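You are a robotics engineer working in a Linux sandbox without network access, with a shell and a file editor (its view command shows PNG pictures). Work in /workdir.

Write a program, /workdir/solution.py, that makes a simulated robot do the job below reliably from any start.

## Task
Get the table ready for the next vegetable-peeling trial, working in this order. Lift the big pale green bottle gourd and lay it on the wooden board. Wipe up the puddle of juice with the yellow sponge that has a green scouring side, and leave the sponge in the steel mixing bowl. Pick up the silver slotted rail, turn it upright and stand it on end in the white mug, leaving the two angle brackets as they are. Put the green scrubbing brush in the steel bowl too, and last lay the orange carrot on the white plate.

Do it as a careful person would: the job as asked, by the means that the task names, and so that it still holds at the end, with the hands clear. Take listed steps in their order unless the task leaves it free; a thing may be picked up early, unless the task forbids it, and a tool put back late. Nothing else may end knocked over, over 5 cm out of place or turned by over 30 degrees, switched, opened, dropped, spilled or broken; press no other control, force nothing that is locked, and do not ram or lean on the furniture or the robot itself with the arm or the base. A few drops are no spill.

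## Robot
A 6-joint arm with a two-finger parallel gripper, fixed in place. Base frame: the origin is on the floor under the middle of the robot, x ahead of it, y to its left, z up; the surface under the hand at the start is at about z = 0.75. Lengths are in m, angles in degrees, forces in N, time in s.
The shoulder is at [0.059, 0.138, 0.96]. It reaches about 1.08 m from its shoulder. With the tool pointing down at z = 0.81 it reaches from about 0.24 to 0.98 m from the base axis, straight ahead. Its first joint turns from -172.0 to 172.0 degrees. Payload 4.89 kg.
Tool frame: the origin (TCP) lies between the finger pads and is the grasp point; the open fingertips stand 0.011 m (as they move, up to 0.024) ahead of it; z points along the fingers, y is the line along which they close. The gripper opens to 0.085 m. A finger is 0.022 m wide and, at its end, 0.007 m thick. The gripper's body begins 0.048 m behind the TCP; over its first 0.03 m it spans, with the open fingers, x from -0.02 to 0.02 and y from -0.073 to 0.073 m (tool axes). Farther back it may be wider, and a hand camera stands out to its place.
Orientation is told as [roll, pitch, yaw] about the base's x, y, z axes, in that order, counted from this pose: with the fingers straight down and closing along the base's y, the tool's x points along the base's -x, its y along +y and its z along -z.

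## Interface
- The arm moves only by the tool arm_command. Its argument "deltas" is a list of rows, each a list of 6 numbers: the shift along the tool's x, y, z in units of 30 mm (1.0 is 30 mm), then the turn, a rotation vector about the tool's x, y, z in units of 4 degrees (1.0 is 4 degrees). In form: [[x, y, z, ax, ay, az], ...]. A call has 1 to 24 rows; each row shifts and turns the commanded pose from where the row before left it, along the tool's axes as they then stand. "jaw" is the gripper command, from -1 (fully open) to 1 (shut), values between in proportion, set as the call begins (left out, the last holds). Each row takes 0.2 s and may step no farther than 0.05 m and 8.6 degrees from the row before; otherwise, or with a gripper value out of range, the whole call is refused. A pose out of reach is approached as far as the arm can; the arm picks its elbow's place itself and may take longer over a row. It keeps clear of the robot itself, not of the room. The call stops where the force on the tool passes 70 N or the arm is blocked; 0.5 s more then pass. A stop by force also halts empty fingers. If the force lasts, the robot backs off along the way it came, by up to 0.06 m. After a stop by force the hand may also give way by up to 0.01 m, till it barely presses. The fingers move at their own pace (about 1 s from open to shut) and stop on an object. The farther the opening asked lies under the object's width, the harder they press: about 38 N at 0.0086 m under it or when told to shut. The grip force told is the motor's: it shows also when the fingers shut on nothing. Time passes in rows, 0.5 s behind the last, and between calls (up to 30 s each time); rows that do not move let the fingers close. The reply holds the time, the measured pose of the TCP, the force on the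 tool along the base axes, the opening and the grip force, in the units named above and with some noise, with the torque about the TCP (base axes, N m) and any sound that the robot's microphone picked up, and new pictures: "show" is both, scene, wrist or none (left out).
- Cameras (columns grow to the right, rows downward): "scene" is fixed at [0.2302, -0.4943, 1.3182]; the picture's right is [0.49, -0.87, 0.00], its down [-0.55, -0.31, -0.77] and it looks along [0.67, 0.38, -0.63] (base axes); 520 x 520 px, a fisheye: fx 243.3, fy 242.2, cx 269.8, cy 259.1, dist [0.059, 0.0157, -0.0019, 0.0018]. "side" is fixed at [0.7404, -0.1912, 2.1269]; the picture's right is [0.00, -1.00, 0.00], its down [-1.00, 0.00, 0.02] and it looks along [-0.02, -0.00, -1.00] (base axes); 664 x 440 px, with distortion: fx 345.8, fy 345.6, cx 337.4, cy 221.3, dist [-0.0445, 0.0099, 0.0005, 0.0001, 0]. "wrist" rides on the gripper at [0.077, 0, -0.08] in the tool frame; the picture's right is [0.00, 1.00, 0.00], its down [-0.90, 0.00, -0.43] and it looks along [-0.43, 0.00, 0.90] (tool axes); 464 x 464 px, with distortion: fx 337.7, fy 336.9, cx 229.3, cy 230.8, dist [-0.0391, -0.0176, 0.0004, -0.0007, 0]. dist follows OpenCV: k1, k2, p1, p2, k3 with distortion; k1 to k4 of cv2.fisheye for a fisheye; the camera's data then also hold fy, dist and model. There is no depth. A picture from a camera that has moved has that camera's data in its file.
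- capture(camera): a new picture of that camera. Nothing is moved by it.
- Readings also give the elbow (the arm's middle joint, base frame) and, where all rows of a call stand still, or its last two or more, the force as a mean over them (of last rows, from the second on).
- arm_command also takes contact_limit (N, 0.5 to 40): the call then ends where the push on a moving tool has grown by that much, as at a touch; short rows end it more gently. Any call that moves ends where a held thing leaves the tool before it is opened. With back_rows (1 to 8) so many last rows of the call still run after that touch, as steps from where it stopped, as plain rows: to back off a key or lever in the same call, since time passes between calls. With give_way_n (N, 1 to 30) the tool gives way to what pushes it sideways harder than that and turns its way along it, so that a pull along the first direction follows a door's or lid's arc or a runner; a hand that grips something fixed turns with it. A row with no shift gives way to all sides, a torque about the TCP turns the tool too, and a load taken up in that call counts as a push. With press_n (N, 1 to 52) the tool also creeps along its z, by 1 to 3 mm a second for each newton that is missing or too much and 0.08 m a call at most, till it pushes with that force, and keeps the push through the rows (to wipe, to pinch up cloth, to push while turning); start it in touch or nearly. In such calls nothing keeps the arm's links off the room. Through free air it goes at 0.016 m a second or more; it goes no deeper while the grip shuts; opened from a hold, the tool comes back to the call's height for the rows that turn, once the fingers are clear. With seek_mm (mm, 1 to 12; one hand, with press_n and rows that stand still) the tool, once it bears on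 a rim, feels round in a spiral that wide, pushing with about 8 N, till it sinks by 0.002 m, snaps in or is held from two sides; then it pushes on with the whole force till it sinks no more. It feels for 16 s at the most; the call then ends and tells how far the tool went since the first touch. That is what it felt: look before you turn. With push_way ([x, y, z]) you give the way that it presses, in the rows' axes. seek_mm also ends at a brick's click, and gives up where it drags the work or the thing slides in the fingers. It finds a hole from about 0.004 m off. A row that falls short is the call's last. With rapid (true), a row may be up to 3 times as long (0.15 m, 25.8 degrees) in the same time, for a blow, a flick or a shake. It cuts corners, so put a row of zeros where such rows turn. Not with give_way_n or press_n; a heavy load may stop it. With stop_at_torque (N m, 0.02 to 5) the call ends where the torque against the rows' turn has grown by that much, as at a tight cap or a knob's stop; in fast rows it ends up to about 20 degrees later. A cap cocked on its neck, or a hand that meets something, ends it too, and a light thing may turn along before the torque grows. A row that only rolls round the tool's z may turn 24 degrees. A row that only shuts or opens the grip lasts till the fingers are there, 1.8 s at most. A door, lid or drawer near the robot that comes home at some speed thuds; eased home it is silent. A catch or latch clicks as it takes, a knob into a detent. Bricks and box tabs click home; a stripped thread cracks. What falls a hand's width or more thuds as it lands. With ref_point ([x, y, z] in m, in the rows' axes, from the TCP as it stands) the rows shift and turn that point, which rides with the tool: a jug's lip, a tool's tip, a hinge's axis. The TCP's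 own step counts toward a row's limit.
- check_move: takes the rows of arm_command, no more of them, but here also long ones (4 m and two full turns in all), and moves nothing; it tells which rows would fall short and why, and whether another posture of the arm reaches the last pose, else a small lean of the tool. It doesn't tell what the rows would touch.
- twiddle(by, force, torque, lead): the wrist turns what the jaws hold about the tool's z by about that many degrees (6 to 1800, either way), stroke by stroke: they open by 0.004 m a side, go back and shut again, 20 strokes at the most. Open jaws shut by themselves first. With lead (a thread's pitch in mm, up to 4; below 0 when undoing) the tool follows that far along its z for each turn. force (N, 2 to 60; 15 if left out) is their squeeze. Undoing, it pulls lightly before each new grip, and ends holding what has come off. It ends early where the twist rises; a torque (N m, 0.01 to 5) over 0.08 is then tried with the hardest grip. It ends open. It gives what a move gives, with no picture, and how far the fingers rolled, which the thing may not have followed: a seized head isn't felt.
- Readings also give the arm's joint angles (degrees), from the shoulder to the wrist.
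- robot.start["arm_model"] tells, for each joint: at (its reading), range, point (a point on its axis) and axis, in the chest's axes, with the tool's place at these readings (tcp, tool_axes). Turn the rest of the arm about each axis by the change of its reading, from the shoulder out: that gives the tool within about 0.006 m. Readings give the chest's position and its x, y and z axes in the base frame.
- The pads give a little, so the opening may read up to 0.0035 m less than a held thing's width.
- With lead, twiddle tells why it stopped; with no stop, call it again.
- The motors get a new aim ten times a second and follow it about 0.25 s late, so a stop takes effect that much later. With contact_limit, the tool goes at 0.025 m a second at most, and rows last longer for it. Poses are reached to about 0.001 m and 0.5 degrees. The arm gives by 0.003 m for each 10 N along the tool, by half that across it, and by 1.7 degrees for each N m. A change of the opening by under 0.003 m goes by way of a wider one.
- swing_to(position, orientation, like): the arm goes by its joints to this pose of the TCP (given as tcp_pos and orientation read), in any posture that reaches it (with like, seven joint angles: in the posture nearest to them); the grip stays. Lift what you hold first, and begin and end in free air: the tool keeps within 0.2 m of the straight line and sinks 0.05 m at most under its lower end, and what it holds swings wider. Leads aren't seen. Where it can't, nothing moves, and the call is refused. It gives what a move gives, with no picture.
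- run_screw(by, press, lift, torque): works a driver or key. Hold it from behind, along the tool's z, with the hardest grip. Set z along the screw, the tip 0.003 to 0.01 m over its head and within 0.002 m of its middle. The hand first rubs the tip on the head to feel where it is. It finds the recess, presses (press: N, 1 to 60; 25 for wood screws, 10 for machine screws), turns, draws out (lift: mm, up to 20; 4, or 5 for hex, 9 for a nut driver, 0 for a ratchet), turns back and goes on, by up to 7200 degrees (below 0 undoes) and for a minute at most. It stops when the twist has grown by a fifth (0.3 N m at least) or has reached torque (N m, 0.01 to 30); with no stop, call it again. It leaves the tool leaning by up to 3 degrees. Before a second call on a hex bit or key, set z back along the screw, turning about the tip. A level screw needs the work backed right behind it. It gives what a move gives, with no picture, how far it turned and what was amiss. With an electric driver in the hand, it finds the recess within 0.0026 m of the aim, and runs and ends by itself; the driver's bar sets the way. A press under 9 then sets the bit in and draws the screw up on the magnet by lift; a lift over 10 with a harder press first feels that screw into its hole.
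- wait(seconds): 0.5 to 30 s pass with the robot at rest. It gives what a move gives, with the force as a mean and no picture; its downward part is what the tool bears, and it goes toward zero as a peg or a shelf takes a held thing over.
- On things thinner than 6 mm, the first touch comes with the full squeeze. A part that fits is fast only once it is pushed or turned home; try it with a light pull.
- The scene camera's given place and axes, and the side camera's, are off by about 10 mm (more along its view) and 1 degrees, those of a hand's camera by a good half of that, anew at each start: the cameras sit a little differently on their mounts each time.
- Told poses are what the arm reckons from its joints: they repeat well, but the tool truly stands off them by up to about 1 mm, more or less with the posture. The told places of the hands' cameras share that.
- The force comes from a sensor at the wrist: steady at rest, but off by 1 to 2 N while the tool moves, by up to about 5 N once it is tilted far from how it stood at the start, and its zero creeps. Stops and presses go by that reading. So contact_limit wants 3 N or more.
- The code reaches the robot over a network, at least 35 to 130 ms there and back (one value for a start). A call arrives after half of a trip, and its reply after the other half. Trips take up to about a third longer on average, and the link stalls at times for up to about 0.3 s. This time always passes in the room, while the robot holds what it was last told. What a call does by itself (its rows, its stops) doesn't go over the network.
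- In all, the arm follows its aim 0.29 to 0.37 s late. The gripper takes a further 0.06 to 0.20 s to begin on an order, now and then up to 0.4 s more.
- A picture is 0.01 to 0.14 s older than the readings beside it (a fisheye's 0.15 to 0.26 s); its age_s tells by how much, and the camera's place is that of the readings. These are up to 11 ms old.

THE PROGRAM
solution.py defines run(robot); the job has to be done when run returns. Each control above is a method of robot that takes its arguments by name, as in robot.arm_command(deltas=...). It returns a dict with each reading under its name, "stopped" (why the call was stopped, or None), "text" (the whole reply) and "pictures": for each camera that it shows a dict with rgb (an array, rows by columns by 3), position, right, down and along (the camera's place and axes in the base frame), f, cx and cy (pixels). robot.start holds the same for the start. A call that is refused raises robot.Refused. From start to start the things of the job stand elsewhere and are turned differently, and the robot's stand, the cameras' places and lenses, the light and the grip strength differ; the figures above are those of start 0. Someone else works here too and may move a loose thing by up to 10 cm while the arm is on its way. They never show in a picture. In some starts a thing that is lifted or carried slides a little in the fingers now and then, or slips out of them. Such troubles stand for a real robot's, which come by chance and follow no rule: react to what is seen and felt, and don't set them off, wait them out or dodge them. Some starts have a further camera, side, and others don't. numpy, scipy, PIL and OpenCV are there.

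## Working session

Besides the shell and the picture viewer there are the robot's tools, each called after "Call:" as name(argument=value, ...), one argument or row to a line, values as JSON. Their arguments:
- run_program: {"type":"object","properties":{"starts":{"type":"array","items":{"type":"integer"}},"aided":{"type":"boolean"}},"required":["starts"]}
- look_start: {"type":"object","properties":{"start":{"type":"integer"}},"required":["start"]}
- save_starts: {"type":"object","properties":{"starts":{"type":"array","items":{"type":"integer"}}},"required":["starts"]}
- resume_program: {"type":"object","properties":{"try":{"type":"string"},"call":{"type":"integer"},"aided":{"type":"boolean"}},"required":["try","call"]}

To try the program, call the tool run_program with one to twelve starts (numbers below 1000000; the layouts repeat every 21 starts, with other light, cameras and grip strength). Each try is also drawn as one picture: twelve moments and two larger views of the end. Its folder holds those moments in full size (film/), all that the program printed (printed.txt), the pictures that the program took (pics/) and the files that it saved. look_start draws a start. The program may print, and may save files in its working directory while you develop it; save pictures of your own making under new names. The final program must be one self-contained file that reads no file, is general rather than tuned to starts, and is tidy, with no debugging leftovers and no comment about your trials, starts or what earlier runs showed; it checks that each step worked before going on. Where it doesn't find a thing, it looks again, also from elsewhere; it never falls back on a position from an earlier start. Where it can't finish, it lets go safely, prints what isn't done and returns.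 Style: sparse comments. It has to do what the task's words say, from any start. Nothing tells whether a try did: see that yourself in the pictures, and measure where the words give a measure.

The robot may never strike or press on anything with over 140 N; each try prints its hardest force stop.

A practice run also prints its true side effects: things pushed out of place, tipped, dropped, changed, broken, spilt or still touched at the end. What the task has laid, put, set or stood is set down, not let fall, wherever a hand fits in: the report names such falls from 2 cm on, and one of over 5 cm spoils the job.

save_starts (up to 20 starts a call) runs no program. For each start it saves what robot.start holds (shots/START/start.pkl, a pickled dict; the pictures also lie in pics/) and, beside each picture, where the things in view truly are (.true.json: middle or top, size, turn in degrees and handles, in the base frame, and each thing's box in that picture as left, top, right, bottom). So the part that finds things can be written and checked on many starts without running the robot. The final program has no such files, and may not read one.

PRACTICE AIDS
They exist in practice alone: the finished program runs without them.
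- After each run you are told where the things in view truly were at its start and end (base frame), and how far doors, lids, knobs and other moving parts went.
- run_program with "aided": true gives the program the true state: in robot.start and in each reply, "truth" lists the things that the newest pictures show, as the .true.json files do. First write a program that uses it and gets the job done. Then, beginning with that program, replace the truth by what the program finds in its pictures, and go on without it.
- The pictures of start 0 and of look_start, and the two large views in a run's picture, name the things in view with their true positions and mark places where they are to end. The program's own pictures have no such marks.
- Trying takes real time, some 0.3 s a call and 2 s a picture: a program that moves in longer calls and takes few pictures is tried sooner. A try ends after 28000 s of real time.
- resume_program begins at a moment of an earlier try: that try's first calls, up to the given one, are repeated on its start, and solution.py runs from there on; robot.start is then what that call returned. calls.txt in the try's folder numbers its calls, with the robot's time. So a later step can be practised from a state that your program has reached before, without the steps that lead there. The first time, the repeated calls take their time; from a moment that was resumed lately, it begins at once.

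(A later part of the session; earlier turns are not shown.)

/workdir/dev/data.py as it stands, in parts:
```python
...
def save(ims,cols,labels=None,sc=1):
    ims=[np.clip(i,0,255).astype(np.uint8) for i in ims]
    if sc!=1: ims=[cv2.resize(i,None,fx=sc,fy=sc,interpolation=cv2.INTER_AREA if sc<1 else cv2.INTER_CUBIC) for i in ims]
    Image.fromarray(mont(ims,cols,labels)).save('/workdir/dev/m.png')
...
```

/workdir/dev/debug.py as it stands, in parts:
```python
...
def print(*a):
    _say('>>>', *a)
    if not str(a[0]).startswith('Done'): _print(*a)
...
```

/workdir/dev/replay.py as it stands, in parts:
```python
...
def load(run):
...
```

```bash
cd /workdir && md5sum solution.py dev/final_a.py && ls runs | tail -5 && ls runs/022_start380/pics | tail -12
```

```text
6297bb7d5ccb688110ddc2417d414bc5  solution.py
6297bb7d5ccb688110ddc2417d414bc5  dev/final_a.py
021_start125
021_start245
021_start380
021_start4217
022_start380
092_wrist.json
092_wrist.png
095_wrist.json
095_wrist.png
106_wrist.json
106_wrist.png
```

View /workdir/runs/022_start380/pics/095_wrist.png

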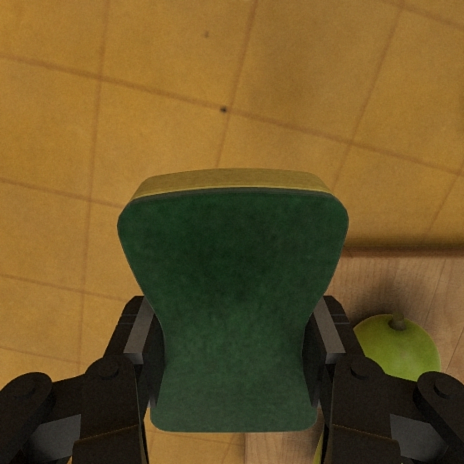

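View /workdir/runs/022_start380/pics/106_wrist.png

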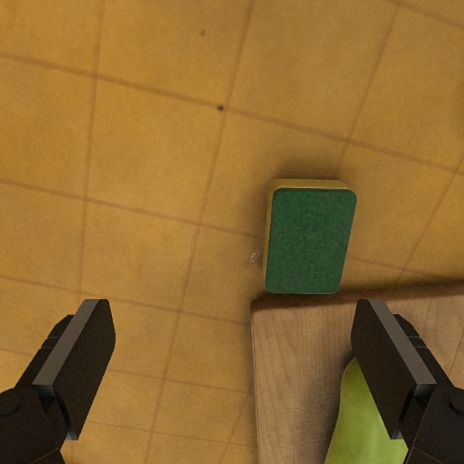

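```bash
cd /workdir && python3 -c "
from PIL import Image
im=Image.open('runs/022_start380/pics/106_wrist.png').crop((200,190,340,330)).resize((840,840),Image.LANCZOS); im.save('dev/probe106_zoom.png')"
cat runs/022_start380/printed.txt | tail -40; cat runs/022_start380/pics/106_wrist.json; ls runs/022_start380; ls dev | head -80
```

```text
{"position": [0.6549, 0.0264, 1.0209], "right": [-0.9702, -0.2421, 0.0084], "down": [-0.2151, 0.8769, 0.4299], "along": [-0.1114, 0.4153, -0.9028], "f": 337.7, "cx": 229.3, "cy": 230.8, "fy": 336.9, "dist": [-0.0391, -0.0176, 0.0004, -0.0007, 0], "model": "radial", "age_s": 0.041}calls.txt
film
film.png
pics
printed.txt
solution.py
E.pkl
L.pkl
R.pkl
aid.py
around.sh
bank.py
base.py
build.sh
cam.py
data.py
debug.py
det_bowl.pkl
det_mug.pkl
det_plate.pkl
drops.py
final_a.py
inhand.py
keep_solution.py
lay.py
lg.sh
lib.py
m.png
m.py
m1.png
m2.png
mf.py
mont.py
moves.py
mr.py
probe106_zoom.png
replay.py
scene0.png
scene1.png
scene2.png
side0.png
side1.png
src_015
t1.py
t10.py
t11.py
t12.py
t13.py
t14.py
t15.py
t16.py
t17.py
t18.py
t19.py
t2.py
t20.py
t21.py
t22.py
t23.py
t3.py
t4.py
t5.py
t6.py
t7.py
t8.py
t9.py
wet.py
wet2.py
wrist0.png
wrist1.png
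wrist2.png
```

View /workdir/dev/probe106_zoom.png

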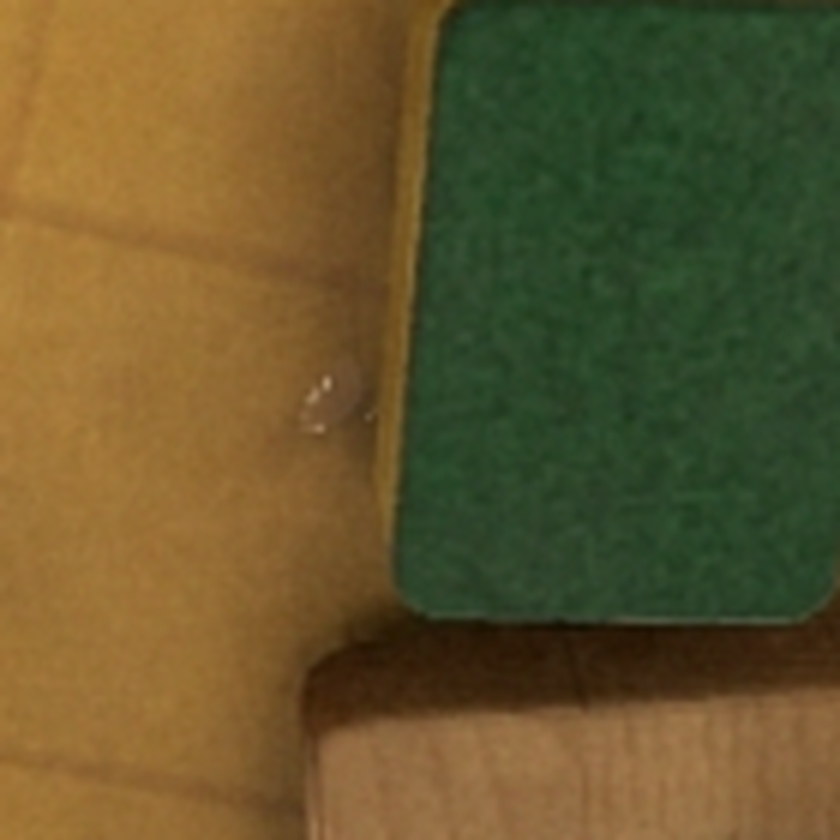

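```bash
cd /workdir && diff runs/022_start380/solution.py solution.py | head -80; tail -3 runs/021_start380/calls.txt; tail -3 runs/021_start123/calls.txt; tail -3 runs/020_start107/calls.txt; cat runs/021_start380/printed.txt; cat runs/021_start123/printed.txt; ls shots | head -50
```

```text
1513,1529d1512
< 
< 
< def run(robot):
<     job = Job(robot); arm = job.arm
<     board = Thing("board", [0.445, 0.296, TABLE], 104.0)
<     axes = tool_axes(104)
<     def peek():
<         job.travel((np.array([0.622, 0.151, TABLE]) - axes @ (GAZE * 0.3 + LENS), axes)); robot.capture(camera="wrist")
<     peek()
<     arm.jaw(0.0)
<     job.travel((board.world([-0.195, -0.07, 0.2]), axes))
<     arm.move(board.world([-0.195, -0.07, 0.032]), axes, speed=0.06)
<     arm.move(board.world([-0.13, -0.07, 0.032]), axes, speed=0.03)
<     arm.move(board.world([-0.16, -0.07, 0.032]), axes, speed=0.03)
<     arm.move(board.world([-0.18, -0.07, 0.2]), axes)
<     arm.jaw(OPEN)
<     peek()
136 278.9 s arm_command
137 279.0 s capture
138 280.2 s arm_command
141 289.1 s arm_command
142 289.2 s capture
143 290.4 s arm_command
137 278.1 s arm_command
138 278.2 s capture
139 279.4 s arm_command
Done: finding the things.
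Done: gourd on the board.
Done: puddle wiped up.
Done: sponge in the bowl.
Done: rail upright in the mug.
Done: brush in the bowl.
Done: carrot on the plate.
Done: finding the things.
Done: gourd on the board.
Done: puddle wiped up.
Done: sponge in the bowl.
Done: rail upright in the mug.
Done: brush in the bowl.
Done: carrot on the plate.
0
1
10
11
12
13
14
15
16
17
18
19
2
20
21
22
23
24
25
26
27
28
29
3
30
31
32
33
34
35
36
37
38
39
4
5
6
7
8
9
```

```bash
cd /workdir && wc -l src/*.py && cat dev/build.sh && grep -n "^def \|^class \|    def " solution.py
```

```text
  181 src/a_motion.py
  199 src/b_camera.py
  273 src/c_shapes.py
  472 src/d_plan.py
  387 src/e_job.py
 1512 total
cd /workdir; cat src/[a-z]_*.py > dev/lib.py
if [ "$1" = debug ]; then cat dev/lib.py dev/debug.py > solution.py; fi
if [ "$1" = final ]; then cp dev/lib.py solution.py; fi
23:class Trouble(Exception):
29:def unit(v):
33:def heading(degrees):
37:def bearing(v):
41:def wrap(degrees, period=360.0):
45:def at_height(p, z):
49:def flat_distance(a, b):
53:def turn(axis, degrees):
57:def angle_between(a, b):
61:def tool_axes(yaw, lean=0.0, toward=None):
67:def fingertip(width):
71:def joints_for(p, axes):
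95:def arm_frames(q):
109:def straight_path(p0, axes0, p1, axes1):
116:class Arm:
117:    def __init__(self, robot):
121:    def read(self, reply):
129:    def send(self, rows, **options):
133:    def rows_through(self, poses):
141:    def follow(self, path, speed=0.22, **options):
160:    def move(self, p, axes=None, speed=0.15, **options):
164:    def settle(self, p, axes, within=0.003):
169:    def feel(self, p, axes, push=2.0, unloaded=None):
180:    def jaw(self, width):
186:def disc(radius):
190:def grow(mask, radius):
195:def blur(image, sigma):
199:def blobs(mask, least):
205:def paint(view, polygons):
212:def sample(image, pixels):
218:def grid(centre, half, step, z):
224:class Mount:
227:    def __init__(self):
233:class View:
234:    def __init__(self, picture, mount, tcp, axes, width):
246:    def place(self):
250:    def axes(self):
253:    def bent(self, x, y):
260:    def pixels(self, points):
266:    def rays(self, pixels):
273:    def on_plane(self, pixels, z):
277:    def sees(self, points):
280:    def hull(self, points):
283:    def without(self, mask, margin):
288:    def fingers(self):
302:    def read_colours(self):
321:def table_texture(view, points):
330:def texture_shift(patch, field):
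345:def calibrate(mount, views):
371:        def misfit(error):
385:def ring(radius, z, x=0.0, y=0.0, count=40):
390:def ball(x, y, z, radius):
395:def slab(xs, ys, zs, corner=0.0):
400:def chain(balls):
404:def lime(view):
408:def green(view):
412:def orange(view):
416:def wood(view):
421:def grey(view):
425:def steel(view):
430:def white(view):
434:def green_with_bristles(view):
443:class Shape:
446:    def __init__(self, colour, parts, height, period, bright=(-2.0, 2.0), least=0.75, rim=1.0, slack=0.003):
452:    def convinces(self, fit):
491:class Thing:
492:    def __init__(self, name, p, yaw):
496:    def world(self, local):
499:    def local(self, points):
502:    def bears_out(self, old):
508:def silhouette(view, thing, spacing=4.0):
535:def refine(view, field, thing):
582:def seeds(view, field, name, centre, half):
613:def solid(name):
622:def shadows(view, things):
627:def filled(view, holder):
638:def juice(view, centre, half, things):
658:def box_balls(half_x, half_y, heights, radius):
663:def hand_balls(width):
696:def box_gap(points, low, high):
701:def chain_gap(points, balls):
710:def thing_gap(thing, points):
719:class Scene:
722:    def __init__(self):
730:    def chart(self, views):
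735:    def inland(self, p):
739:    def gap(self, points, skip=()):
753:    def clearance(self, qs, balls, skip=()):
760:    def strain(self, poses, balls, skip=(), room=0.012):
774:    def support(self, p):
782:    def fits(self, view, name):
805:    def unmoved(self, view, name):
810:    def adopt(self, name, fit):
821:    def find(self, views, name):
826:    def note(self, view, name, sought=False):
841:    def trim_handle(self, view):
847:    def stow(self, thing):
853:    def lose(self, name, p):
861:class Grip:
864:    def __init__(self, point, shut, held, openings, ahead=(0,), aside=(0,), twists=(0,), flips=(0, 180), shifts=(0,)):
887:class Load:
890:    def __init__(self, name, thing, p, axes):
897:    def balls(self):
901:    def carried(self):
907:    def droop(self, degrees):
911:    def in_tool(self, local):
914:    def thing(self, p, axes):
917:    def hidden(self, view):
925:def cheapest(options, judge):
937:def effort(q, pose):
942:def backed(pose, distance):
946:def raised(pose, height):
950:def plan_look(scene, q, target, distance, balls, gaze=GAZE, yaws=range(-135, 181, 45)):
960:def plan_grasp(scene, q, name, ahead=None):
971:    def judge(flip, lean, aside, twist, shift, opening):
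992:def plan_lift(name, thing, pose):
1005:def plan_sidestep(scene, load, first, top, balls):
1007:    def judge(shift):
1020:def resting_pose(scene, load, holder, attitude, offset=0.0):
1031:def plan_placing(scene, q, load, holder_name, opening):
1046:    def judge(attitude, offset):
1070:def plan_route(scene, q0, q1, balls, floor):
1075:        def path(s, rise=rise):
1091:def plan_strokes(scene, q, load, wet):
1140:class Job:
1141:    def __init__(self, robot):
1151:    def balls(self):
1155:    def grips(self, name):
1159:    def release_width(self):
1162:    def release(self):
1166:    def check(self, stopped=None):
1178:    def move(self, pose, speed=0.15):
1181:    def feel(self, pose, **options):
1186:    def travel(self, pose, floor=0.11):
1193:    def rise(self):
1209:    def snap(self):
1214:    def look(self, sought=None):
1224:    def look_at(self, target, distance, sought=None):
1232:    def survey(self):
1252:    def search(self, name):
1263:    def locate(self, name):
1268:    def juice(self, view, centre, half):
1273:    def hover(self, name, ahead):
1291:    def close_in(self, name, ahead):
1307:    def pick(self, name, ahead=None):
1331:    def aim(self, holder):
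1348:    def lower(self, holder, above, rest):
1363:    def put(self, holder):
1382:    def deliver(self, name, ahead=None):
1387:    def confirm_on(self, name, holder, reach):
1399:    def confirm_in(self, name, holder):
1413:    def lay_gourd(self):
1417:    def find_puddle(self):
1427:    def juice_left(self):
1435:    def rub(self, strokes):
1447:    def wipe(self):
1462:    def stow_sponge(self):
1466:    def stand_rail(self):
1470:    def stow_brush(self):
1475:    def lay_carrot(self):
1479:    def attempt(self, step):
1489:    def let_go(self):
1503:def run(robot):
```

```bash
cd /workdir && sed -n 1,182p solution.py
```

```text
"""Gets the table ready for a peeling trial, guided by the hand camera and the wrist's force sensor."""
import copy
import itertools

import cv2
import numpy as np
from scipy import ndimage
from scipy.optimize import least_squares
from scipy.spatial.transform import Rotation

TABLE = 0.75
OPEN = 0.085
UP = np.array([0.0, 0.0, 1.0])
TOOL_DOWN = np.diag([-1.0, 1.0, -1.0])
SHOULDER = np.array([0.06, 0.0, 0.96])
UPPER_ARM, FOREARM, WRIST_SIDE, WRIST_AHEAD, HAND = 0.425, 0.392, 0.134, 0.1, 0.242
JOINT_LOW = np.array([-165.0, -85.0, 10.0, -55.0, 14.0, -172.0])
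JOINT_HIGH = np.array([165.0, 105.0, 160.0, 265.0, 150.0, 172.0])
LENS = np.array([0.077, 0.0, -0.08])
GAZE = np.array([-0.429, 0.0, 0.903])


class Trouble(Exception):
    pass


# ---------------------------------------------------------------- geometry

def unit(v):
    return np.asarray(v, float) / np.linalg.norm(v)


def heading(degrees):
    return np.array([np.cos(np.radians(degrees)), np.sin(np.radians(degrees)), 0.0])


def bearing(v):
    return float(np.degrees(np.arctan2(v[1], v[0])))


def wrap(degrees, period=360.0):
    return (degrees + period / 2) % period - period / 2


def at_height(p, z):
    return np.array([p[0], p[1], z])


def flat_distance(a, b):
    return float(np.hypot(a[0] - b[0], a[1] - b[1]))


def turn(axis, degrees):
    return Rotation.from_rotvec(unit(axis) * np.radians(degrees)).as_matrix()


def angle_between(a, b):
    return float(np.degrees(Rotation.from_matrix(a.T @ b).magnitude()))


def tool_axes(yaw, lean=0.0, toward=None):
    """Fingers down with the camera looking along yaw, then leant so that they point toward a bearing."""
    toward = yaw if toward is None else toward
    return turn(heading(toward - 90), lean) @ turn(UP, yaw) @ TOOL_DOWN


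def fingertip(width):
    return 0.024 - 0.013 * (width / OPEN) ** 3


def joints_for(p, axes):
    """Elbow-up joint angles for a tool pose, or None where it is not comfortably in reach."""
    centre = p - HAND * axes[:, 2] - SHOULDER
    radius = np.hypot(centre[0], centre[1])
    if radius < WRIST_SIDE + 0.05:
        return None
    pan = bearing(centre) - np.degrees(np.arcsin(WRIST_SIDE / radius))
    out, side = heading(pan), heading(pan + 90)
    bend = np.degrees(np.arccos(np.clip(axes[:, 2] @ side, -1, 1)))
    if not JOINT_LOW[4] < bend < JOINT_HIGH[4]:
        return None
    link = unit(np.cross(axes[:, 2], side))
    x, z = (centre - WRIST_AHEAD * link) @ out, (centre - WRIST_AHEAD * link)[2]
    cosine = (x * x + z * z - UPPER_ARM ** 2 - FOREARM ** 2) / (2 * UPPER_ARM * FOREARM)
    if abs(cosine) >= 1:
        return None
    elbow = np.arccos(cosine)
    lift = np.arctan2(x, z) - np.arctan2(FOREARM * np.sin(elbow), UPPER_ARM + FOREARM * cosine)
    pitch = lift + elbow + np.arctan2(link[2], link @ out)
    spin = np.arctan2(link @ axes[:, 1], -link @ axes[:, 0])
    q = np.array([pan, np.degrees(lift), np.degrees(elbow), np.degrees(pitch), bend, np.degrees(spin)])
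    return q if np.all((q > JOINT_LOW) & (q < JOINT_HIGH)) else None


def arm_frames(q):
    """Tool place and axes for joint angles, with the wrist's three joint centres."""
    lift, elbow, pitch, bend, spin = np.radians(q[1:])
    out, side = heading(q[0]), heading(q[0] + 90)
    first = SHOULDER + UPPER_ARM * (np.sin(lift) * out + np.cos(lift) * UP)
    first = first + FOREARM * (np.sin(lift + elbow) * out + np.cos(lift + elbow) * UP)
    link = np.cos(lift + elbow - pitch) * out - np.sin(lift + elbow - pitch) * UP
    second = first + WRIST_SIDE * side
    third = second + WRIST_AHEAD * link
    z = np.cos(bend) * side + np.sin(bend) * np.cross(side, link)
    x = -np.cos(spin) * link - np.sin(spin) * np.cross(z, link)
    return third + HAND * z, np.column_stack([x, np.cross(z, x), z]), (first, second, third)


def straight_path(p0, axes0, p1, axes1):
    swing = Rotation.from_matrix(axes0.T @ axes1).as_rotvec()
    return lambda s: (p0 + s * (p1 - p0), axes0 @ Rotation.from_rotvec(s * swing).as_matrix())


# ---------------------------------------------------------------- moving

class Arm:
    def __init__(self, robot):
        self.robot = robot
        self.read(robot.start)

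    def read(self, reply):
        self.p = np.array(reply["tcp_pos"], float)
        self.axes = Rotation.from_euler("xyz", reply["orientation"], degrees=True).as_matrix() @ TOOL_DOWN
        self.q = np.delete(np.array(reply["joint angles"], float), 2)
        self.force = np.array(reply["contact_force"], float)
        self.width, self.squeeze = reply["width"], reply["grasp_force"]
        return reply["stopped"]

    def send(self, rows, **options):
        rows = [[float(v) for v in row] for row in rows]
        return self.read(self.robot.arm_command(deltas=rows, **options))

    def rows_through(self, poses):
        rows, (p, axes) = [], poses[0]
        for p_next, axes_next in poses[1:]:
            swing = Rotation.from_matrix(axes.T @ axes_next).as_rotvec(degrees=True)
            rows.append([*(axes.T @ (p_next - p) / 0.03), *(swing / 4)])
            p, axes = p_next, axes_next
        return rows

    def follow(self, path, speed=0.22, **options):
        """Runs a path of tool poses with gentle starts and stops; returns why it stopped early, if it did."""
        marks = np.linspace(0, 1, 25)
        poses = [path(s) for s in marks]
        cost = [max(np.linalg.norm(b[0] - a[0]), angle_between(a[1], b[1]) * 0.006) + 1e-7
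                for a, b in zip(poses, poses[1:])]
        done = np.concatenate([[0], np.cumsum(cost)])
        steps = done[-1] / (0.2 * speed)
        calls = int(np.ceil(steps / 21))
        count = int(np.ceil(steps / calls))
        pace = np.array([0.3, 0.7] + [1.0] * (count - 2) + [0.7, 0.3] if count > 1 else [1.0])
        for call in range(calls):
            share = (call + np.concatenate([[0], np.cumsum(pace)]) / pace.sum()) / calls
            poses = [path(s) for s in np.interp(share * done[-1], done, marks)]
            stopped = self.send(self.rows_through(poses), **options)
            if stopped:
                return stopped
        return None

    def move(self, p, axes=None, speed=0.15, **options):
        axes = self.axes if axes is None else axes
        return self.follow(straight_path(self.p, self.axes, np.asarray(p, float), axes), speed, **options)

    def settle(self, p, axes, within=0.003):
        if np.linalg.norm(p - self.p) > within or angle_between(axes, self.axes) > within * 400:
            return self.move(p, axes)
        return None

    def feel(self, p, axes, push=2.0, unloaded=None):
        """Creeps toward a pose until something pushes back; returns that push, or None on arrival."""
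        unloaded = self.force if unloaded is None else unloaded
        for _ in range(6):
            before, felt = self.p, np.linalg.norm(self.force - unloaded)
            if not self.move(p, axes, contact_limit=float(max(4.0, push - felt))):
                return None
            if np.linalg.norm(self.force - unloaded) > push or np.linalg.norm(self.p - before) < 0.0005:
                break
        return self.force - unloaded

    def jaw(self, width):
        self.send([[0] * 6], jaw=float(np.clip(1 - 2 * width / OPEN, -1, 1)))
```

```bash
cd /workdir && sed -n 1085,1512p solution.py
```

```text
            best = shortfall, path, gap[1:-1].min() - min(0, gap[0], gap[-1])
        if shortfall < 0.005:
            break
    return best[1] if best[2] > 0 else None


def plan_strokes(scene, q, load, wet):
    """Lengthwise strokes of the sponge, as pairs of tool poses, that together pass over the most juice."""
    balls = np.vstack([hand_balls(GRIPS["sponge"].shut), load.balls])
    board = scene.things.get("board")
    middle = at_height(wet.mean(0), TABLE)
    options = []
    for yaw in (board.yaw if board else 0) + np.arange(0, 180, 30):
        along, across = ((wet - middle) @ heading(yaw + off) for off in (0, 90))
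        stops = np.arange(along.min() - 0.05, along.max() + 0.05, 0.004)
        lanes = np.arange(across.min() - 0.024, across.max() + 0.024, 0.003)
        sides = [turn(UP, yaw + flip) @ load.attitude.T for flip in (0, 180)]
        axes = min(sides, key=lambda axes: effort(q, (middle - axes @ load.foot, axes)))
        tcp = middle - axes @ load.foot + lanes[:, None, None] * heading(yaw + 90) + stops[:, None] * heading(yaw)
        free = (scene.gap(tcp[:, :, None] + balls[:, :3] @ axes.T) - balls[:, 3]).min(-1) > 0.0005
        runs = []
        for k, lane in enumerate(lanes):
            labels, count = ndimage.label(free[k])
            for label in range(1, count + 1):
                first, last = stops[labels == label][[0, -1]]
                rubbed = np.minimum(last, along + 0.042) - np.maximum(first, along - 0.042)
                runs.append((lane, first, last, (rubbed > 0.015) & (np.abs(across - lane) < 0.027)))
        todo = np.any([run[3] for run in runs], 0) if runs else np.zeros(len(wet), bool)
        strokes, cleared = [], 0
        while todo.sum() >= SPECK and len(strokes) < 4:
            edge = np.flatnonzero(todo)[across[todo].argmin()]
            lane, first, last, covered = max((run for run in runs if run[3][edge]), key=lambda run: (
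                (run[3] & todo).sum(), -np.abs(across[run[3] & todo] - run[0]).max()))
            ends = np.clip([along[covered].min() - 0.02, along[covered].max() + 0.02], first, last)
            strokes.append([(middle - axes @ load.foot + lane * heading(yaw + 90) + end * heading(yaw), axes)
                            for end in ends[::(-1) ** len(strokes)]])
            cleared += (covered & todo).sum()
            todo &= ~covered
        if strokes and all(joints_for(*pose) is not None for stroke in strokes for pose in stroke):
            options.append((cleared - 12 * len(strokes) - 6 * effort(q, strokes[0][0]), strokes))
    return max(options, key=lambda option: option[0])[1] if options else []


# ---------------------------------------------------------------- the job

# Reach and bearing of the place looked at, the camera's distance, and the tool's yaw and lean.
SURVEY = [(0.59, 36, 0.59, 36, -8), (0.88, 30, 0.45, 90, 20), (0.56, -5, 0.38, 80, 0), (0.59, 6, 0.59, 6, -8),
          (0.3, -10, 0.42, -10, -12), (0.59, -24, 0.59, -24, -8), (0.56, -5, 0.38, -100, 0), (0.92, -28, 0.5, -90, 24),
          (0.72, -38, 0.5, -38, 20), (0.59, -54, 0.59, -54, -8)]
SEARCH_PLACES = [at_height(SHOULDER, TABLE) + reach * heading(way)
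                 for reach, ways in ((0.4, (-55, -10, 35)), (0.68, (-50, -20, 10, 40)), (0.92, (-40, -20, 0, 20, 40)))
                 for way in ways]
ATTEMPTS = 5


class Job:
    def __init__(self, robot):
        self.robot, self.arm = robot, Arm(robot)
        self.mount, self.scene = Mount(), Scene()
        self.load = None
        self.view = None
        self.puddle = None
        self.wet = None

    # ---- going about

    def balls(self):
        hand = hand_balls(self.arm.width)
        return np.vstack([hand, self.load.carried]) if self.load else hand

    def grips(self, name):
        least, most = GRIPS[name].held
        return least < self.arm.width < most and self.arm.squeeze > 2.5

    def release_width(self):
        return OPEN if self.load.name == "sponge" else min(OPEN, self.arm.width + 0.026)

    def release(self):
        self.arm.jaw(self.release_width())
        self.load = None

    def check(self, stopped=None):
        if self.load and not self.grips(self.load.name):
            thing, self.load = self.load.thing(self.arm.p, self.arm.axes), None
            holder = self.scene.things[HOLDERS[thing.name]]
            if flat_distance(thing.p, holder.p) < 0.8 * SHAPES[holder.name].reach:
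                self.scene.stow(thing)
            else:
                self.scene.lose(thing.name, thing.p)
            raise Trouble(f"the {thing.name} slipped out of the fingers")
        if stopped:
            raise Trouble(stopped)

    def move(self, pose, speed=0.15):
        self.check(self.arm.move(*pose, speed=speed))

    def feel(self, pose, **options):
        push = self.arm.feel(*pose, **options)
        self.check()
        return push

    def travel(self, pose, floor=0.11):
        goal = joints_for(*pose)
        path = None if goal is None else plan_route(self.scene, self.arm.q, goal, self.balls(), floor)
        if path is None:
            raise Trouble("there is no free way for the hand")
        self.check(self.arm.follow(lambda s: arm_frames(path(s))[:2]) or self.arm.settle(*pose))

    def rise(self):
        """Takes the hand up and out of whatever it was doing."""
        arm = self.arm
        if not self.load and arm.width < 0.04:
            arm.jaw(0.045)
        height = TABLE + 0.2 - arm.p[2]
        if height > 0.01:
            inward = -heading(bearing(arm.p - SHOULDER))
            poses = [(arm.p + height * (UP + share * inward), arm.axes) for share in (0, 0.3, 0.6, -0.3)]
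            pose = next((pose for pose in poses if joints_for(*pose) is not None), poses[0])
            arm.move(*pose, speed=0.1)
        if not self.load:
            arm.jaw(OPEN)

    # ---- looking

    def snap(self):
        picture = self.robot.capture(camera="wrist")["pictures"]["wrist"]
        view = View(picture, self.mount, self.arm.p, self.arm.axes, self.arm.width)
        return view.without(self.load.hidden(view), 8) if self.load else view

    def look(self, sought=None):
        """Takes a picture, updates the known things in it, and tells whether the sought one is among them."""
        self.view = self.snap()
        for name in NAMES:
            if name in self.scene.things and name not in self.scene.stowed and name != sought:
                self.scene.note(self.view, name)
        found = sought is not None and self.scene.note(self.view, sought, sought=True)
        self.scene.trim_handle(self.view)
        return found

    def look_at(self, target, distance, sought=None):
        gaze = unit([-0.05, 0, 1]) if self.load else GAZE
        pose = plan_look(self.scene, self.arm.q, target, distance, self.balls(), gaze)
        if pose is None:
            return False
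        self.travel(pose)
        return self.look(sought)

    def survey(self):
        poses = []
        for reach, way, distance, yaw, lean in SURVEY:
            axes = tool_axes(yaw, lean, way)
            poses.append((at_height(SHOULDER, TABLE) + reach * heading(way) - axes @ (GAZE * distance + LENS), axes))
        views = []
        for pose in sorted([poses, poses[::-1]], key=lambda order: effort(self.arm.q, order[0]))[0]:
            self.travel(pose, floor=0.15)
            views.append(self.snap())
        calibrate(self.mount, views)
        self.scene.chart(views)
        for name in NAMES:
            self.scene.find(views, name)
        for view in views:
            self.scene.trim_handle(view)
        for name in NAMES:
            self.locate(name)
        patches = [patch for view in views for patch in self.juice(view, TABLE_MIDDLE, TABLE_HALF)[:1]]
        self.puddle = max(patches, key=len, default=None)

    def search(self, name):
        """Looks for a thing where it last was, then all over the table."""
        self.scene.lost.add(name)
        old = self.scene.things.get(name)
        first = [at_height(old.p, TABLE)] if old else []
        origin = old.p if old else self.arm.p
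        for place in first + sorted(SEARCH_PLACES, key=lambda place: flat_distance(place, origin)):
            if self.look_at(place, 0.45, name):
                return
        raise Trouble(f"the {name} is not to be seen")

    def locate(self, name):
        if name in self.scene.lost:
            self.search(name)
        return self.scene.things[name]

    def juice(self, view, centre, half):
        return juice(view, centre, half, self.scene.things.values())[0]

    # ---- picking up and setting down

    def hover(self, name, ahead):
        """Goes over a thing and plans the grip on a fresh sight of it."""
        arm = self.arm
        sighted = False
        for _ in range(ATTEMPTS):
            self.locate(name)
            grasp = plan_grasp(self.scene, arm.q, name, ahead)
            if grasp is None:
                raise Trouble(f"there is no room to grip the {name}")
            hover = backed(grasp[0], HOVER)
            if sighted and np.linalg.norm(hover[0] - arm.p) < 0.015 and angle_between(hover[1], arm.axes) < 15:
                return grasp
            self.travel(hover)
            sighted = self.look(name)
            if not sighted:
                self.scene.lost.add(name)
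        raise Trouble(f"the {name} cannot be made out from above")

    def close_in(self, name, ahead):
        """Brings the fingers just short of a thing that is seen to be still in its place."""
        doubted = None
        for _ in range(ATTEMPTS):
            pose, opening, thing = self.hover(name, ahead)
            if opening < OPEN:
                self.arm.jaw(opening)
            self.move(backed(pose, 0.06), speed=0.12)
            if self.scene.unmoved(self.snap(), name) or (doubted and flat_distance(doubted.p, thing.p) < 0.007):
                return pose, opening, thing
            doubted = thing
            self.move(backed(pose, HOVER))
            self.arm.jaw(OPEN)
            self.look(name)
        raise Trouble(f"the {name} does not stay in its place")

    def pick(self, name, ahead=None):
        arm, scene = self.arm, self.scene
        if self.load:
            return
        pose, opening, thing = self.close_in(name, ahead)
        hover = backed(pose, HOVER)
        scene.handled.add(name)
        if self.feel(pose, push=4.0) is not None and np.linalg.norm(arm.p - pose[0]) > 0.004:
            self.move(hover)
            raise Trouble(f"the fingers met something on the way to the {name}")
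        arm.jaw(GRIPS[name].shut)
        if not self.grips(name):
            arm.jaw(opening)
            self.move(hover)
            raise Trouble(f"the fingers did not close on the {name}")
        self.load = Load(name, thing, arm.p, arm.axes)
        del scene.things[name]
        first, top = plan_lift(name, thing, pose)
        self.move(first, speed=0.05)
        shift = plan_sidestep(scene, self.load, first, top, self.balls())
        if shift.any():
            self.move((first[0] + shift, first[1]), speed=0.1)
        self.move((top[0] + shift, top[1]), speed=0.1)

    def aim(self, holder):
        """Goes to where the holder is in view and plans the placing on a fresh sight of it."""
        arm, name = self.arm, self.load.name
        sighted = False
        for _ in range(ATTEMPTS):
            self.locate(holder)
            plan = plan_placing(self.scene, arm.q, self.load, holder, self.release_width())
            if plan is None:
                raise Trouble(f"there is no room to put the {name} down")
            if sighted and np.linalg.norm(plan[0][0] - arm.p) < 0.04 and angle_between(plan[0][1], arm.axes) < 25:
                return plan
            self.travel(plan[0], floor=0.04 if name == "gourd" else 0.11)
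            sighted = name == "gourd" or self.look(holder)
            if not sighted:
                self.scene.lost.add(holder)
        raise Trouble(f"the {holder} cannot be made out")

    def lower(self, holder, above, rest):
        """Lowers the load until it is borne; returns how much higher than planned that is."""
        arm = self.arm
        if holder != "bowl":
            self.move(above, speed=0.12)
        elif self.feel(above, push=4.0) is not None:
            return np.inf
        if holder == "board":
            hanging = arm.force
            self.move(raised(rest, 0.015), speed=0.04)
            self.feel(raised(rest, -0.035), push=12.0, unloaded=hanging)
            return 0.0
        borne = self.feel(raised(rest, -0.04), push=1.2) is not None
        return arm.p[2] - rest[0][2] if borne else -np.inf

    def put(self, holder):
        arm, load = self.arm, self.load
        view, above, rest, away = self.aim(holder)
        excess = self.lower(holder, above, rest)
        # A rail that stops low may be on the table beside the mug, which is worth a second look.
        least = -0.0045 if holder == "mug" and not load.tried else -0.05
        load.tried = True
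        if not least < excess < 0.025:
            if arm.p[2] < above[0][2]:
                self.move(above)
            self.move(view)
            if holder == "mug" and excess > 0 and self.scene.unmoved(self.snap(), holder):
                load.droop(8)
            raise Trouble(f"the {load.name} did not come to rest where the {holder} should bear it")
        self.scene.stow(load.thing(arm.p, arm.axes))
        self.release()
        self.move((away[0] + arm.p - rest[0], away[1]), speed=0.1)
        arm.jaw(OPEN)

    def deliver(self, name, ahead=None):
        if name not in self.scene.stowed:
            self.pick(name, ahead)
            self.put(HOLDERS[name])

    def confirm_on(self, name, holder, reach):
        """Sees afresh that a thing lies on a flat holder, near enough to its middle."""
        scene = self.scene
        del scene.stowed[name]
        if not self.look_at(scene.things[holder].p, 0.45, name):
            self.search(name)
        if not scene.note(self.view, holder, sought=True):
            self.search(holder)
        if np.any(np.abs(scene.things[holder].local(scene.things[name].p)[:2]) > reach):
            raise Trouble(f"the {name} does not lie well on the {holder}")
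        scene.stowed[name] = holder

    def confirm_in(self, name, holder):
        """Sees afresh that the holder stands round the place where a thing was let go, and is not empty."""
        scene = self.scene
        placed = scene.things[name].p.copy()
        if not (self.look(holder) and filled(self.view, scene.things[holder])):
            if not self.look_at(scene.things[holder].p, 0.4, holder):
                self.search(holder)
        vessel = scene.things[holder]
        if flat_distance(placed, vessel.p) > 0.9 * SHAPES[holder].reach or not filled(self.view, vessel):
            scene.lose(name, placed)
            raise Trouble(f"the {name} is not in the {holder}")

    # ---- the steps

    def lay_gourd(self):
        self.deliver("gourd")
        self.confirm_on("gourd", "board", (0.06, 0.05))

    def find_puddle(self):
        places = [] if self.puddle is None else [self.puddle.mean(0)]
        for place in places + SEARCH_PLACES:
            self.look_at(place, 0.34)
            patches = self.juice(self.view, place, 0.1 if places and place is places[0] else 0.25)
            if patches and len(patches[0]) > 100:
                middle = patches[0].mean(0)
                return np.vstack([patch for patch in patches if flat_distance(patch.mean(0), middle) < 0.06])
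        raise Trouble("no puddle is to be seen")

    def juice_left(self):
        middle = self.puddle.mean(0)
        self.look_at(middle, 0.3)
        patches = [patch for patch in self.juice(self.view, middle, 0.1)
                   if np.linalg.norm(self.puddle - patch.mean(0), axis=1).min() < 0.008]
        hidden = self.wet[~self.view.sees(self.wet)]
        return np.vstack(patches + [hidden])

    def rub(self, strokes):
        arm = self.arm
        self.travel(raised(strokes[0][0], 0.05), floor=0.07)
        for start, end in strokes:
            self.move(raised(start, 0.018), speed=0.12)
            self.feel(raised(start, -0.012), push=1.0)
            count = int(np.ceil(flat_distance(start[0], end[0]) / 0.014))
            row = [*(arm.axes.T @ at_height(end[0] - arm.p, 0) / count / 0.03), 0, 0, 0]
            self.check(arm.send([[0] * 6] + [row] * count, press_n=4.0, push_way=[float(v) for v in -arm.axes[2]]))
            self.move((arm.p + 0.018 * UP, arm.axes))
        self.move((arm.p + 0.07 * UP, arm.axes))

    def wipe(self):
        if self.wet is None:
            self.wet = self.puddle = self.find_puddle()
        self.pick("sponge")
        for _ in range(ATTEMPTS):
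            strokes = plan_strokes(self.scene, self.arm.q, self.load, self.wet)
            if not strokes:
                break
            self.rub(strokes)
            self.wet = self.juice_left()
            if len(self.wet) < 0.01 * len(self.puddle):
                return
        if len(self.wet) > 0.1 * len(self.puddle):
            raise Trouble("juice is left on the table")

    def stow_sponge(self):
        self.deliver("sponge")
        self.confirm_in("sponge", "bowl")

    def stand_rail(self):
        self.deliver("rail")
        self.confirm_in("rail", "mug")

    def stow_brush(self):
        beyond = flat_distance(self.locate("bowl").p, SHOULDER) - 0.88
        self.deliver("brush", ahead=-np.clip(170 * beyond, 0, 24))
        self.confirm_in("brush", "bowl")

    def lay_carrot(self):
        self.deliver("carrot")
        self.confirm_on("carrot", "plate", 0.045)

    def attempt(self, step):
        for _ in range(ATTEMPTS):
            try:
                step()
                return True
            except (Trouble, self.robot.Refused) as trouble:
                print(f"Trouble: {trouble}.")
                self.rise()
        return False

    def let_go(self):
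        """Sets what is still in the hand back where it came from."""
        try:
            if self.load:
                origin = self.load.origin
                self.travel(raised(origin, 0.11), floor=0.04)
                self.feel(raised(origin, -0.02), push=12.0 if self.load.name == "gourd" else 2.0)
                self.release()
                self.move(backed((self.arm.p, self.arm.axes), 0.08))
        except (Trouble, self.robot.Refused) as trouble:
            print(f"Trouble: {trouble}.")
        self.rise()


def run(robot):
    job = Job(robot)
    steps = [("finding the things", job.survey), ("gourd on the board", job.lay_gourd), ("puddle wiped up", job.wipe),
             ("sponge in the bowl", job.stow_sponge), ("rail upright in the mug", job.stand_rail),
             ("brush in the bowl", job.stow_brush), ("carrot on the plate", job.lay_carrot)]
    while steps and job.attempt(steps[0][1]):
        print(f"Done: {steps.pop(0)[0]}.")
    job.let_go()
    if steps:
        print("Not done: " + ", ".join(label for label, _ in steps) + ".")
```

```bash
cd /workdir && python3 - <<'E'
import json,glob
for s in (2,18):
    f=sorted(glob.glob(f'shots/{s}/pics/*scene*.true.json'))[0]
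    d=json.load(open(f))
    print(s); 
    for t in (d if isinstance(d,list) else d.get('things',d)):
        print('  ',json.dumps(t)[:400])
E
sed -n 604,657p solution.py
```

```text
2
   {"name": "bottle gourd", "centre": [0.818, 0.152, 0.794], "size": [0.28, 0.104, 0.098], "yaw": -29.0, "tilt": 4, "foot_top_z": [0.735, 0.853], "box": [155, 273, 223, 307]}
   {"name": "board", "top": [0.445, 0.296, 0.772], "size": [0.313, 0.216], "yaw": 104.0}
   {"name": "sponge", "centre": [0.726, -0.017, 0.766], "corners": [[0.776, 0.004, 0.753], [0.688, 0.021, 0.767], [0.676, -0.038, 0.753], [0.764, -0.055, 0.753]], "top_z": 0.782, "box": [194, 305, 227, 332]}
   {"name": "steel mixing bowl", "centre": [0.884, -0.455, 0.8], "size": [0.22, 0.217, 0.1], "yaw": -20.0, "tilt": 0, "foot_top_z": [0.75, 0.85], "box": [315, 286, 385, 341]}
   {"name": "slotted rail", "centre": [0.719, -0.128, 0.76], "size": [0.02, 0.15, 0.02], "yaw": -90.0, "tilt": 0, "foot_top_z": [0.75, 0.77], "box": [220, 314, 251, 349]}
   {"name": "mug", "centre": [0.609, -0.278, 0.797], "size": [0.116, 0.078, 0.095], "yaw": 130.0, "tilt": 0, "foot_top_z": [0.75, 0.845], "handles": [[0.575, -0.237, 0.805]], "box": [238, 338, 284, 382]}
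   {"name": "vegetable brush", "centre": [0.433, -0.055, 0.782], "size": [0.124, 0.052, 0.064], "yaw": -74.0, "tilt": 0, "foot_top_z": [0.75, 0.814], "handles": [[0.431, -0.049, 0.805]], "box": [134, 364, 180, 395]}
   {"name": "carrot", "centre": [0.799, 0.549, 0.766], "size": [0.167, 0.033, 0.032], "yaw": 141.0, "tilt": 0, "foot_top_z": [0.75, 0.782], "box": [116, 272, 148, 281]}
   {"name": "dinner plate", "centre": [0.377, -0.347, 0.762], "size": [0.23, 0.226, 0.025], "yaw": -169.0, "tilt": 0, "foot_top_z": [0.75, 0.775], "box": [175, 402, 299, 511]}
   {"name": "angle bracket", "centre": [0.72, -0.097, 0.77], "size": [0.04, 0.08, 0.04], "yaw": -90.0, "tilt": 0, "foot_top_z": [0.75, 0.79], "box": [217, 315, 241, 338]}
   {"name": "angle bracket", "centre": [0.721, -0.159, 0.77], "size": [0.04, 0.08, 0.04], "yaw": 90.0, "tilt": 0, "foot_top_z": [0.75, 0.79], "box": [232, 317, 256, 345]}
   {"name": "wooden board", "centre": [0.445, 0.296, 0.761], "size": [0.34, 0.24, 0.022], "yaw": 104.0, "tilt": 0, "foot_top_z": [0.75, 0.772], "box": [43, 301, 157, 381]}
18
   {"name": "bottle gourd", "centre": [0.918, 0.052, 0.794], "size": [0.28, 0.104, 0.098], "yaw": -29.0, "tilt": 4, "foot_top_z": [0.735, 0.853], "box": [310, 293, 380, 325]}
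   {"name": "board", "top": [0.561, 0.193, 0.772], "size": [0.313, 0.216], "yaw": -85.0}
   {"name": "sponge", "centre": [0.653, -0.114, 0.766], "corners": [[0.707, -0.117, 0.767], [0.676, -0.065, 0.753], [0.599, -0.112, 0.753], [0.63, -0.163, 0.753]], "top_z": 0.782, "box": [283, 344, 316, 374]}
   {"name": "steel mixing bowl", "centre": [0.942, -0.476, 0.8], "size": [0.22, 0.217, 0.1], "yaw": -78.0, "tilt": 0, "foot_top_z": [0.75, 0.85], "box": [407, 345, 517, 450]}
   {"name": "slotted rail", "centre": [0.819, -0.228, 0.76], "size": [0.02, 0.15, 0.02], "yaw": -90.0, "tilt": 0, "foot_top_z": [0.75, 0.77], "box": [340, 358, 385, 381]}
   {"name": "mug", "centre": [0.732, -0.564, 0.797], "size": [0.116, 0.078, 0.095], "yaw": 162.0, "tilt": 0, "foot_top_z": [0.75, 0.845], "handles": [[0.681, -0.548, 0.805]], "box": [386, 431, 469, 506]}
   {"name": "vegetable brush", "centre": [0.484, -0.085, 0.782], "size": [0.124, 0.052, 0.064], "yaw": 152.0, "tilt": 0, "foot_top_z": [0.75, 0.814], "handles": [[0.49, -0.089, 0.805]], "box": [225, 350, 265, 374]}
   {"name": "carrot", "centre": [0.936, 0.354, 0.766], "size": [0.167, 0.033, 0.032], "yaw": -82.0, "tilt": 0, "foot_top_z": [0.75, 0.782], "box": [307, 280, 328, 295]}
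   {"name": "dinner plate", "centre": [0.465, -0.41, 0.762], "size": [0.23, 0.226, 0.025], "yaw": -20.0, "tilt": 0, "foot_top_z": [0.75, 0.775], "box": [208, 416, 331, 516]}
   {"name": "wooden board", "centre": [0.561, 0.193, 0.761], "size": [0.34, 0.24, 0.022], "yaw": -85.0, "tilt": 0, "foot_top_z": [0.75, 0.772], "box": [214, 290, 295, 349]}
        i, j = np.unravel_index(best.argmax(), best.shape)
        if best[i, j] < 0.55:
            break
        for flip in (0, 180) if shape.period == 360 else (0,):
            found.append(Thing(name, at_height(points[i, j], centre[2]), float(yaws[turned[i, j]] + flip)))
        best[np.linalg.norm(points - points[i, j], axis=-1) < max(0.04, 0.6 * shape.reach)] = 0
    return found


def solid(name):
    """Convex parts that hold all of a thing, down to its footing."""
    if name == "bowl":
        return [np.vstack([ring(radius + 0.003, z) for radius, z in BOWL_WALL])]
    if name in ("board", "sponge", "brush", "fallen brush"):
        return [np.vstack([part, part * [1, 1, 0]]) for part in SHAPES[name].parts]
    return SHAPES[name].parts


def shadows(view, things):
    parts = [thing.world(part) for thing in things for part in solid(thing.name)]
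    return paint(view, [view.hull(part) for part in parts if ((part - view.place) @ view.axes[:, 2]).min() > 0.01])


def filled(view, holder):
    """Whether the mouth of the bowl shows green, or that of the mug the edges of a rail."""
    if holder.name == "bowl":
        mouth = paint(view, [view.hull(holder.world(ring(BOWL_RADIUS, BOWL_HEIGHT)))])
        return (np.maximum(green(view), lime(view))[mouth] > 0).mean() > 0.03
    mouth = paint(view, [view.hull(holder.world(ring(MUG_RADIUS - 0.011, MUG_HEIGHT)))])
    span = 0.003 * view.focus[0] / np.linalg.norm(holder.p + MUG_HEIGHT * UP - view.place)
    edges = np.abs(blur(view.bright, 1) - blur(view.bright, span)) > 0.08
    return (edges & view.free)[mouth].mean() > 0.12


def juice(view, centre, half, things):
    """Patches of juice on the table as arrays of points, largest first, and the points that were in sight."""
    points = grid(centre, half, CELL, TABLE + 0.001)
    pixels = view.pixels(points)
    clear = sample(view.without(shadows(view, things), 2).free, pixels) > 0.99
    red, blue, bright = (sample(blur(layer, 1), pixels) for layer in (view.red, view.blue, view.bright))
    dry = clear & (sample(view.table, pixels) > 0.5)
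    if dry.sum() < 200:
        return [], points[clear]
    tint = red + 0.25 * blue
    tint -= np.median(tint[dry])
    wet = clear & (tint > 0.07) & (red < 0.22) & (blue < 0.3) & (bright < -0.05) & (bright > -0.9)
    glint = clear & (blue > 0.22) & (red > -0.3) & (bright > -0.3)
    wet = grow(grow(wet, -1), 1)
    wet = ndimage.binary_propagation(wet, mask=wet | (glint & grow(wet, 8)))
    return [points[ndimage.binary_fill_holes(patch)] for patch in blobs(wet, 6)], points[clear]


# ---------------------------------------------------------------- keeping clear
```

```bash
cd /workdir && cp runs/022_start380/solution.py solution.py && ls runs/021_start123/pics | head -60 && cat dev/wet2.py | head -60
```

```text
000_scene.json
000_scene.png
000_side.json
000_side.png
000_wrist.json
000_wrist.png
002_wrist.json
002_wrist.png
005_wrist.json
005_wrist.png
007_wrist.json
007_wrist.png
010_wrist.json
010_wrist.png
012_wrist.json
012_wrist.png
015_wrist.json
015_wrist.png
017_wrist.json
017_wrist.png
020_wrist.json
020_wrist.png
022_wrist.json
022_wrist.png
025_wrist.json
025_wrist.png
028_wrist.json
028_wrist.png
030_wrist.json
030_wrist.png
050_wrist.json
050_wrist.png
053_wrist.json
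053_wrist.png
055_wrist.json
055_wrist.png
057_wrist.json
057_wrist.png
083_wrist.json
083_wrist.png
094_wrist.json
094_wrist.png
098_wrist.json
098_wrist.png
105_wrist.json
105_wrist.png
109_wrist.json
109_wrist.png
112_wrist.json
112_wrist.png
121_wrist.json
121_wrist.png
128_wrist.json
128_wrist.png
130_wrist.json
130_wrist.png
134_wrist.json
134_wrist.png
143_wrist.json
143_wrist.png
from data import *
import sys,os,re
ims=[];lab=[]
for run in sys.argv[1:]:
    d=f'/workdir/runs/{run}'
    T={int(l.split()[0]):float(l.split()[1]) for l in open(d+'/calls.txt') if l[0].isdigit()}
    fs=sorted(glob.glob(d+'/pics/*_wrist.png'))[11:]
    P=[loadpic(f) for f in fs]
    def aim(p):
        o=np.array(p['position']); a=np.array(p['along']); return o+a*(TABLE-o[2])/a[2], (TABLE-o[2])/a[2]
    k=[i for i,p in enumerate(P) if abs(aim(p)[1]-0.34)<0.008 and i>=3][0]
    c=aim(P[k])[0]; row=[]
    for i in range(k,len(P)):
        v=View(P[i],Mount(),np.zeros(3),np.eye(3),0.085); u=v.pixels(c)
        if not (30<u[0]<434 and 30<u[1]<330) or (c-v.place)@v.axes[:,2]<0.1: continue
        pts=grid(c,0.085,0.00085,TABLE)[::-1,::-1]
        im=blur(cv2.remap(P[i]['rgb'],v.pixels(pts).astype(np.float32),None,cv2.INTER_LINEAR),1.2)
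        g=np.log(im[...,1]+6); g=128+(g-np.median(g[30:150,30:170]))*900
        row.append((np.dstack([g]*3),f"{run[-3:]} #{os.path.basename(fs[i])[:3]}"))
    row=(row+[(np.zeros_like(row[0][0]),'')]*6)[:6]
    ims+=[r[0] for r in row]; lab+=[r[1] for r in row]
save(ims,6,lab,1.2)
```

Call:
resume_program(
  try="021_start380",
  call=138,
)

```text
start 380: the program ran to its end; ended at 314 s after 13 calls; force stops 0; side effects: none; picture: runs/023_start380/film.png
truly, at the start (base frame, m): bottle gourd middle [0.818, 0.152, 0.794], turned -29.0 degrees; board top [0.445, 0.296, 0.772], turned 104.0 degrees; sponge middle [0.726, -0.017, 0.766]; steel mixing bowl middle [0.884, -0.455, 0.8], turned -20.0 degrees; slotted rail middle [0.719, -0.128, 0.76], turned -90.0 degrees; mug middle [0.609, -0.278, 0.797], turned 130.0 degrees; vegetable brush middle [0.433, -0.055, 0.782], turned -74.0 degrees; carrot middle [0.799, 0.549, 0.766], turned 141.0 degrees; dinner plate middle [0.377, -0.347, 0.762], turned -169.0 degrees; angle bracket middle [0.72, -0.097, 0.77], turned -90.0 degrees; angle bracket middle [0.721, -0.159, 0.77], turned 90.0 degrees
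truly, at the end (base frame, m): bottle gourd middle [0.424, 0.336, 0.816], turned -73.0 degrees; sponge middle [0.887, -0.457, 0.772]; steel mixing bowl middle [0.884, -0.455, 0.8], turned -20.0 degrees; slotted rail middle [0.617, -0.295, 0.832], turned -37.0 degrees; mug middle [0.609, -0.278, 0.797], turned 130.0 degrees; vegetable brush middle [0.888, -0.456, 0.82], turned -160.0 degrees; carrot middle [0.381, -0.349, 0.785], turned -20.0 degrees; dinner plate middle [0.377, -0.347, 0.762], turned -169.0 degrees; angle bracket middle [0.72, -0.097, 0.77], turned -90.0 degrees; angle bracket middle [0.721, -0.159, 0.77], turned 90.0 degrees; wooden board middle [0.426, 0.336, 0.761], turned 107.0 degrees
```

```bash
cd /workdir && cp dev/final_a.py solution.py && md5sum solution.py && ls runs/023_start380/pics && python3 - <<'E'
from PIL import Image
import glob
fs=sorted(glob.glob('runs/023_start380/pics/*_wrist.png'))
ims=[Image.open(f).crop((150,150,370,370)).resize((660,660),Image.LANCZOS) for f in fs[-2:]]
m=Image.new('RGB',(1320,660))
for i,im in enumerate(ims): m.paste(im,(660*i,0))
m.save('dev/probe23.png'); print(fs)
E
```

```text
6297bb7d5ccb688110ddc2417d414bc5  solution.py
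176_wrist.json
176_wrist.png
186_wrist.json
186_wrist.png
['runs/023_start380/pics/176_wrist.png', 'runs/023_start380/pics/186_wrist.png']
```

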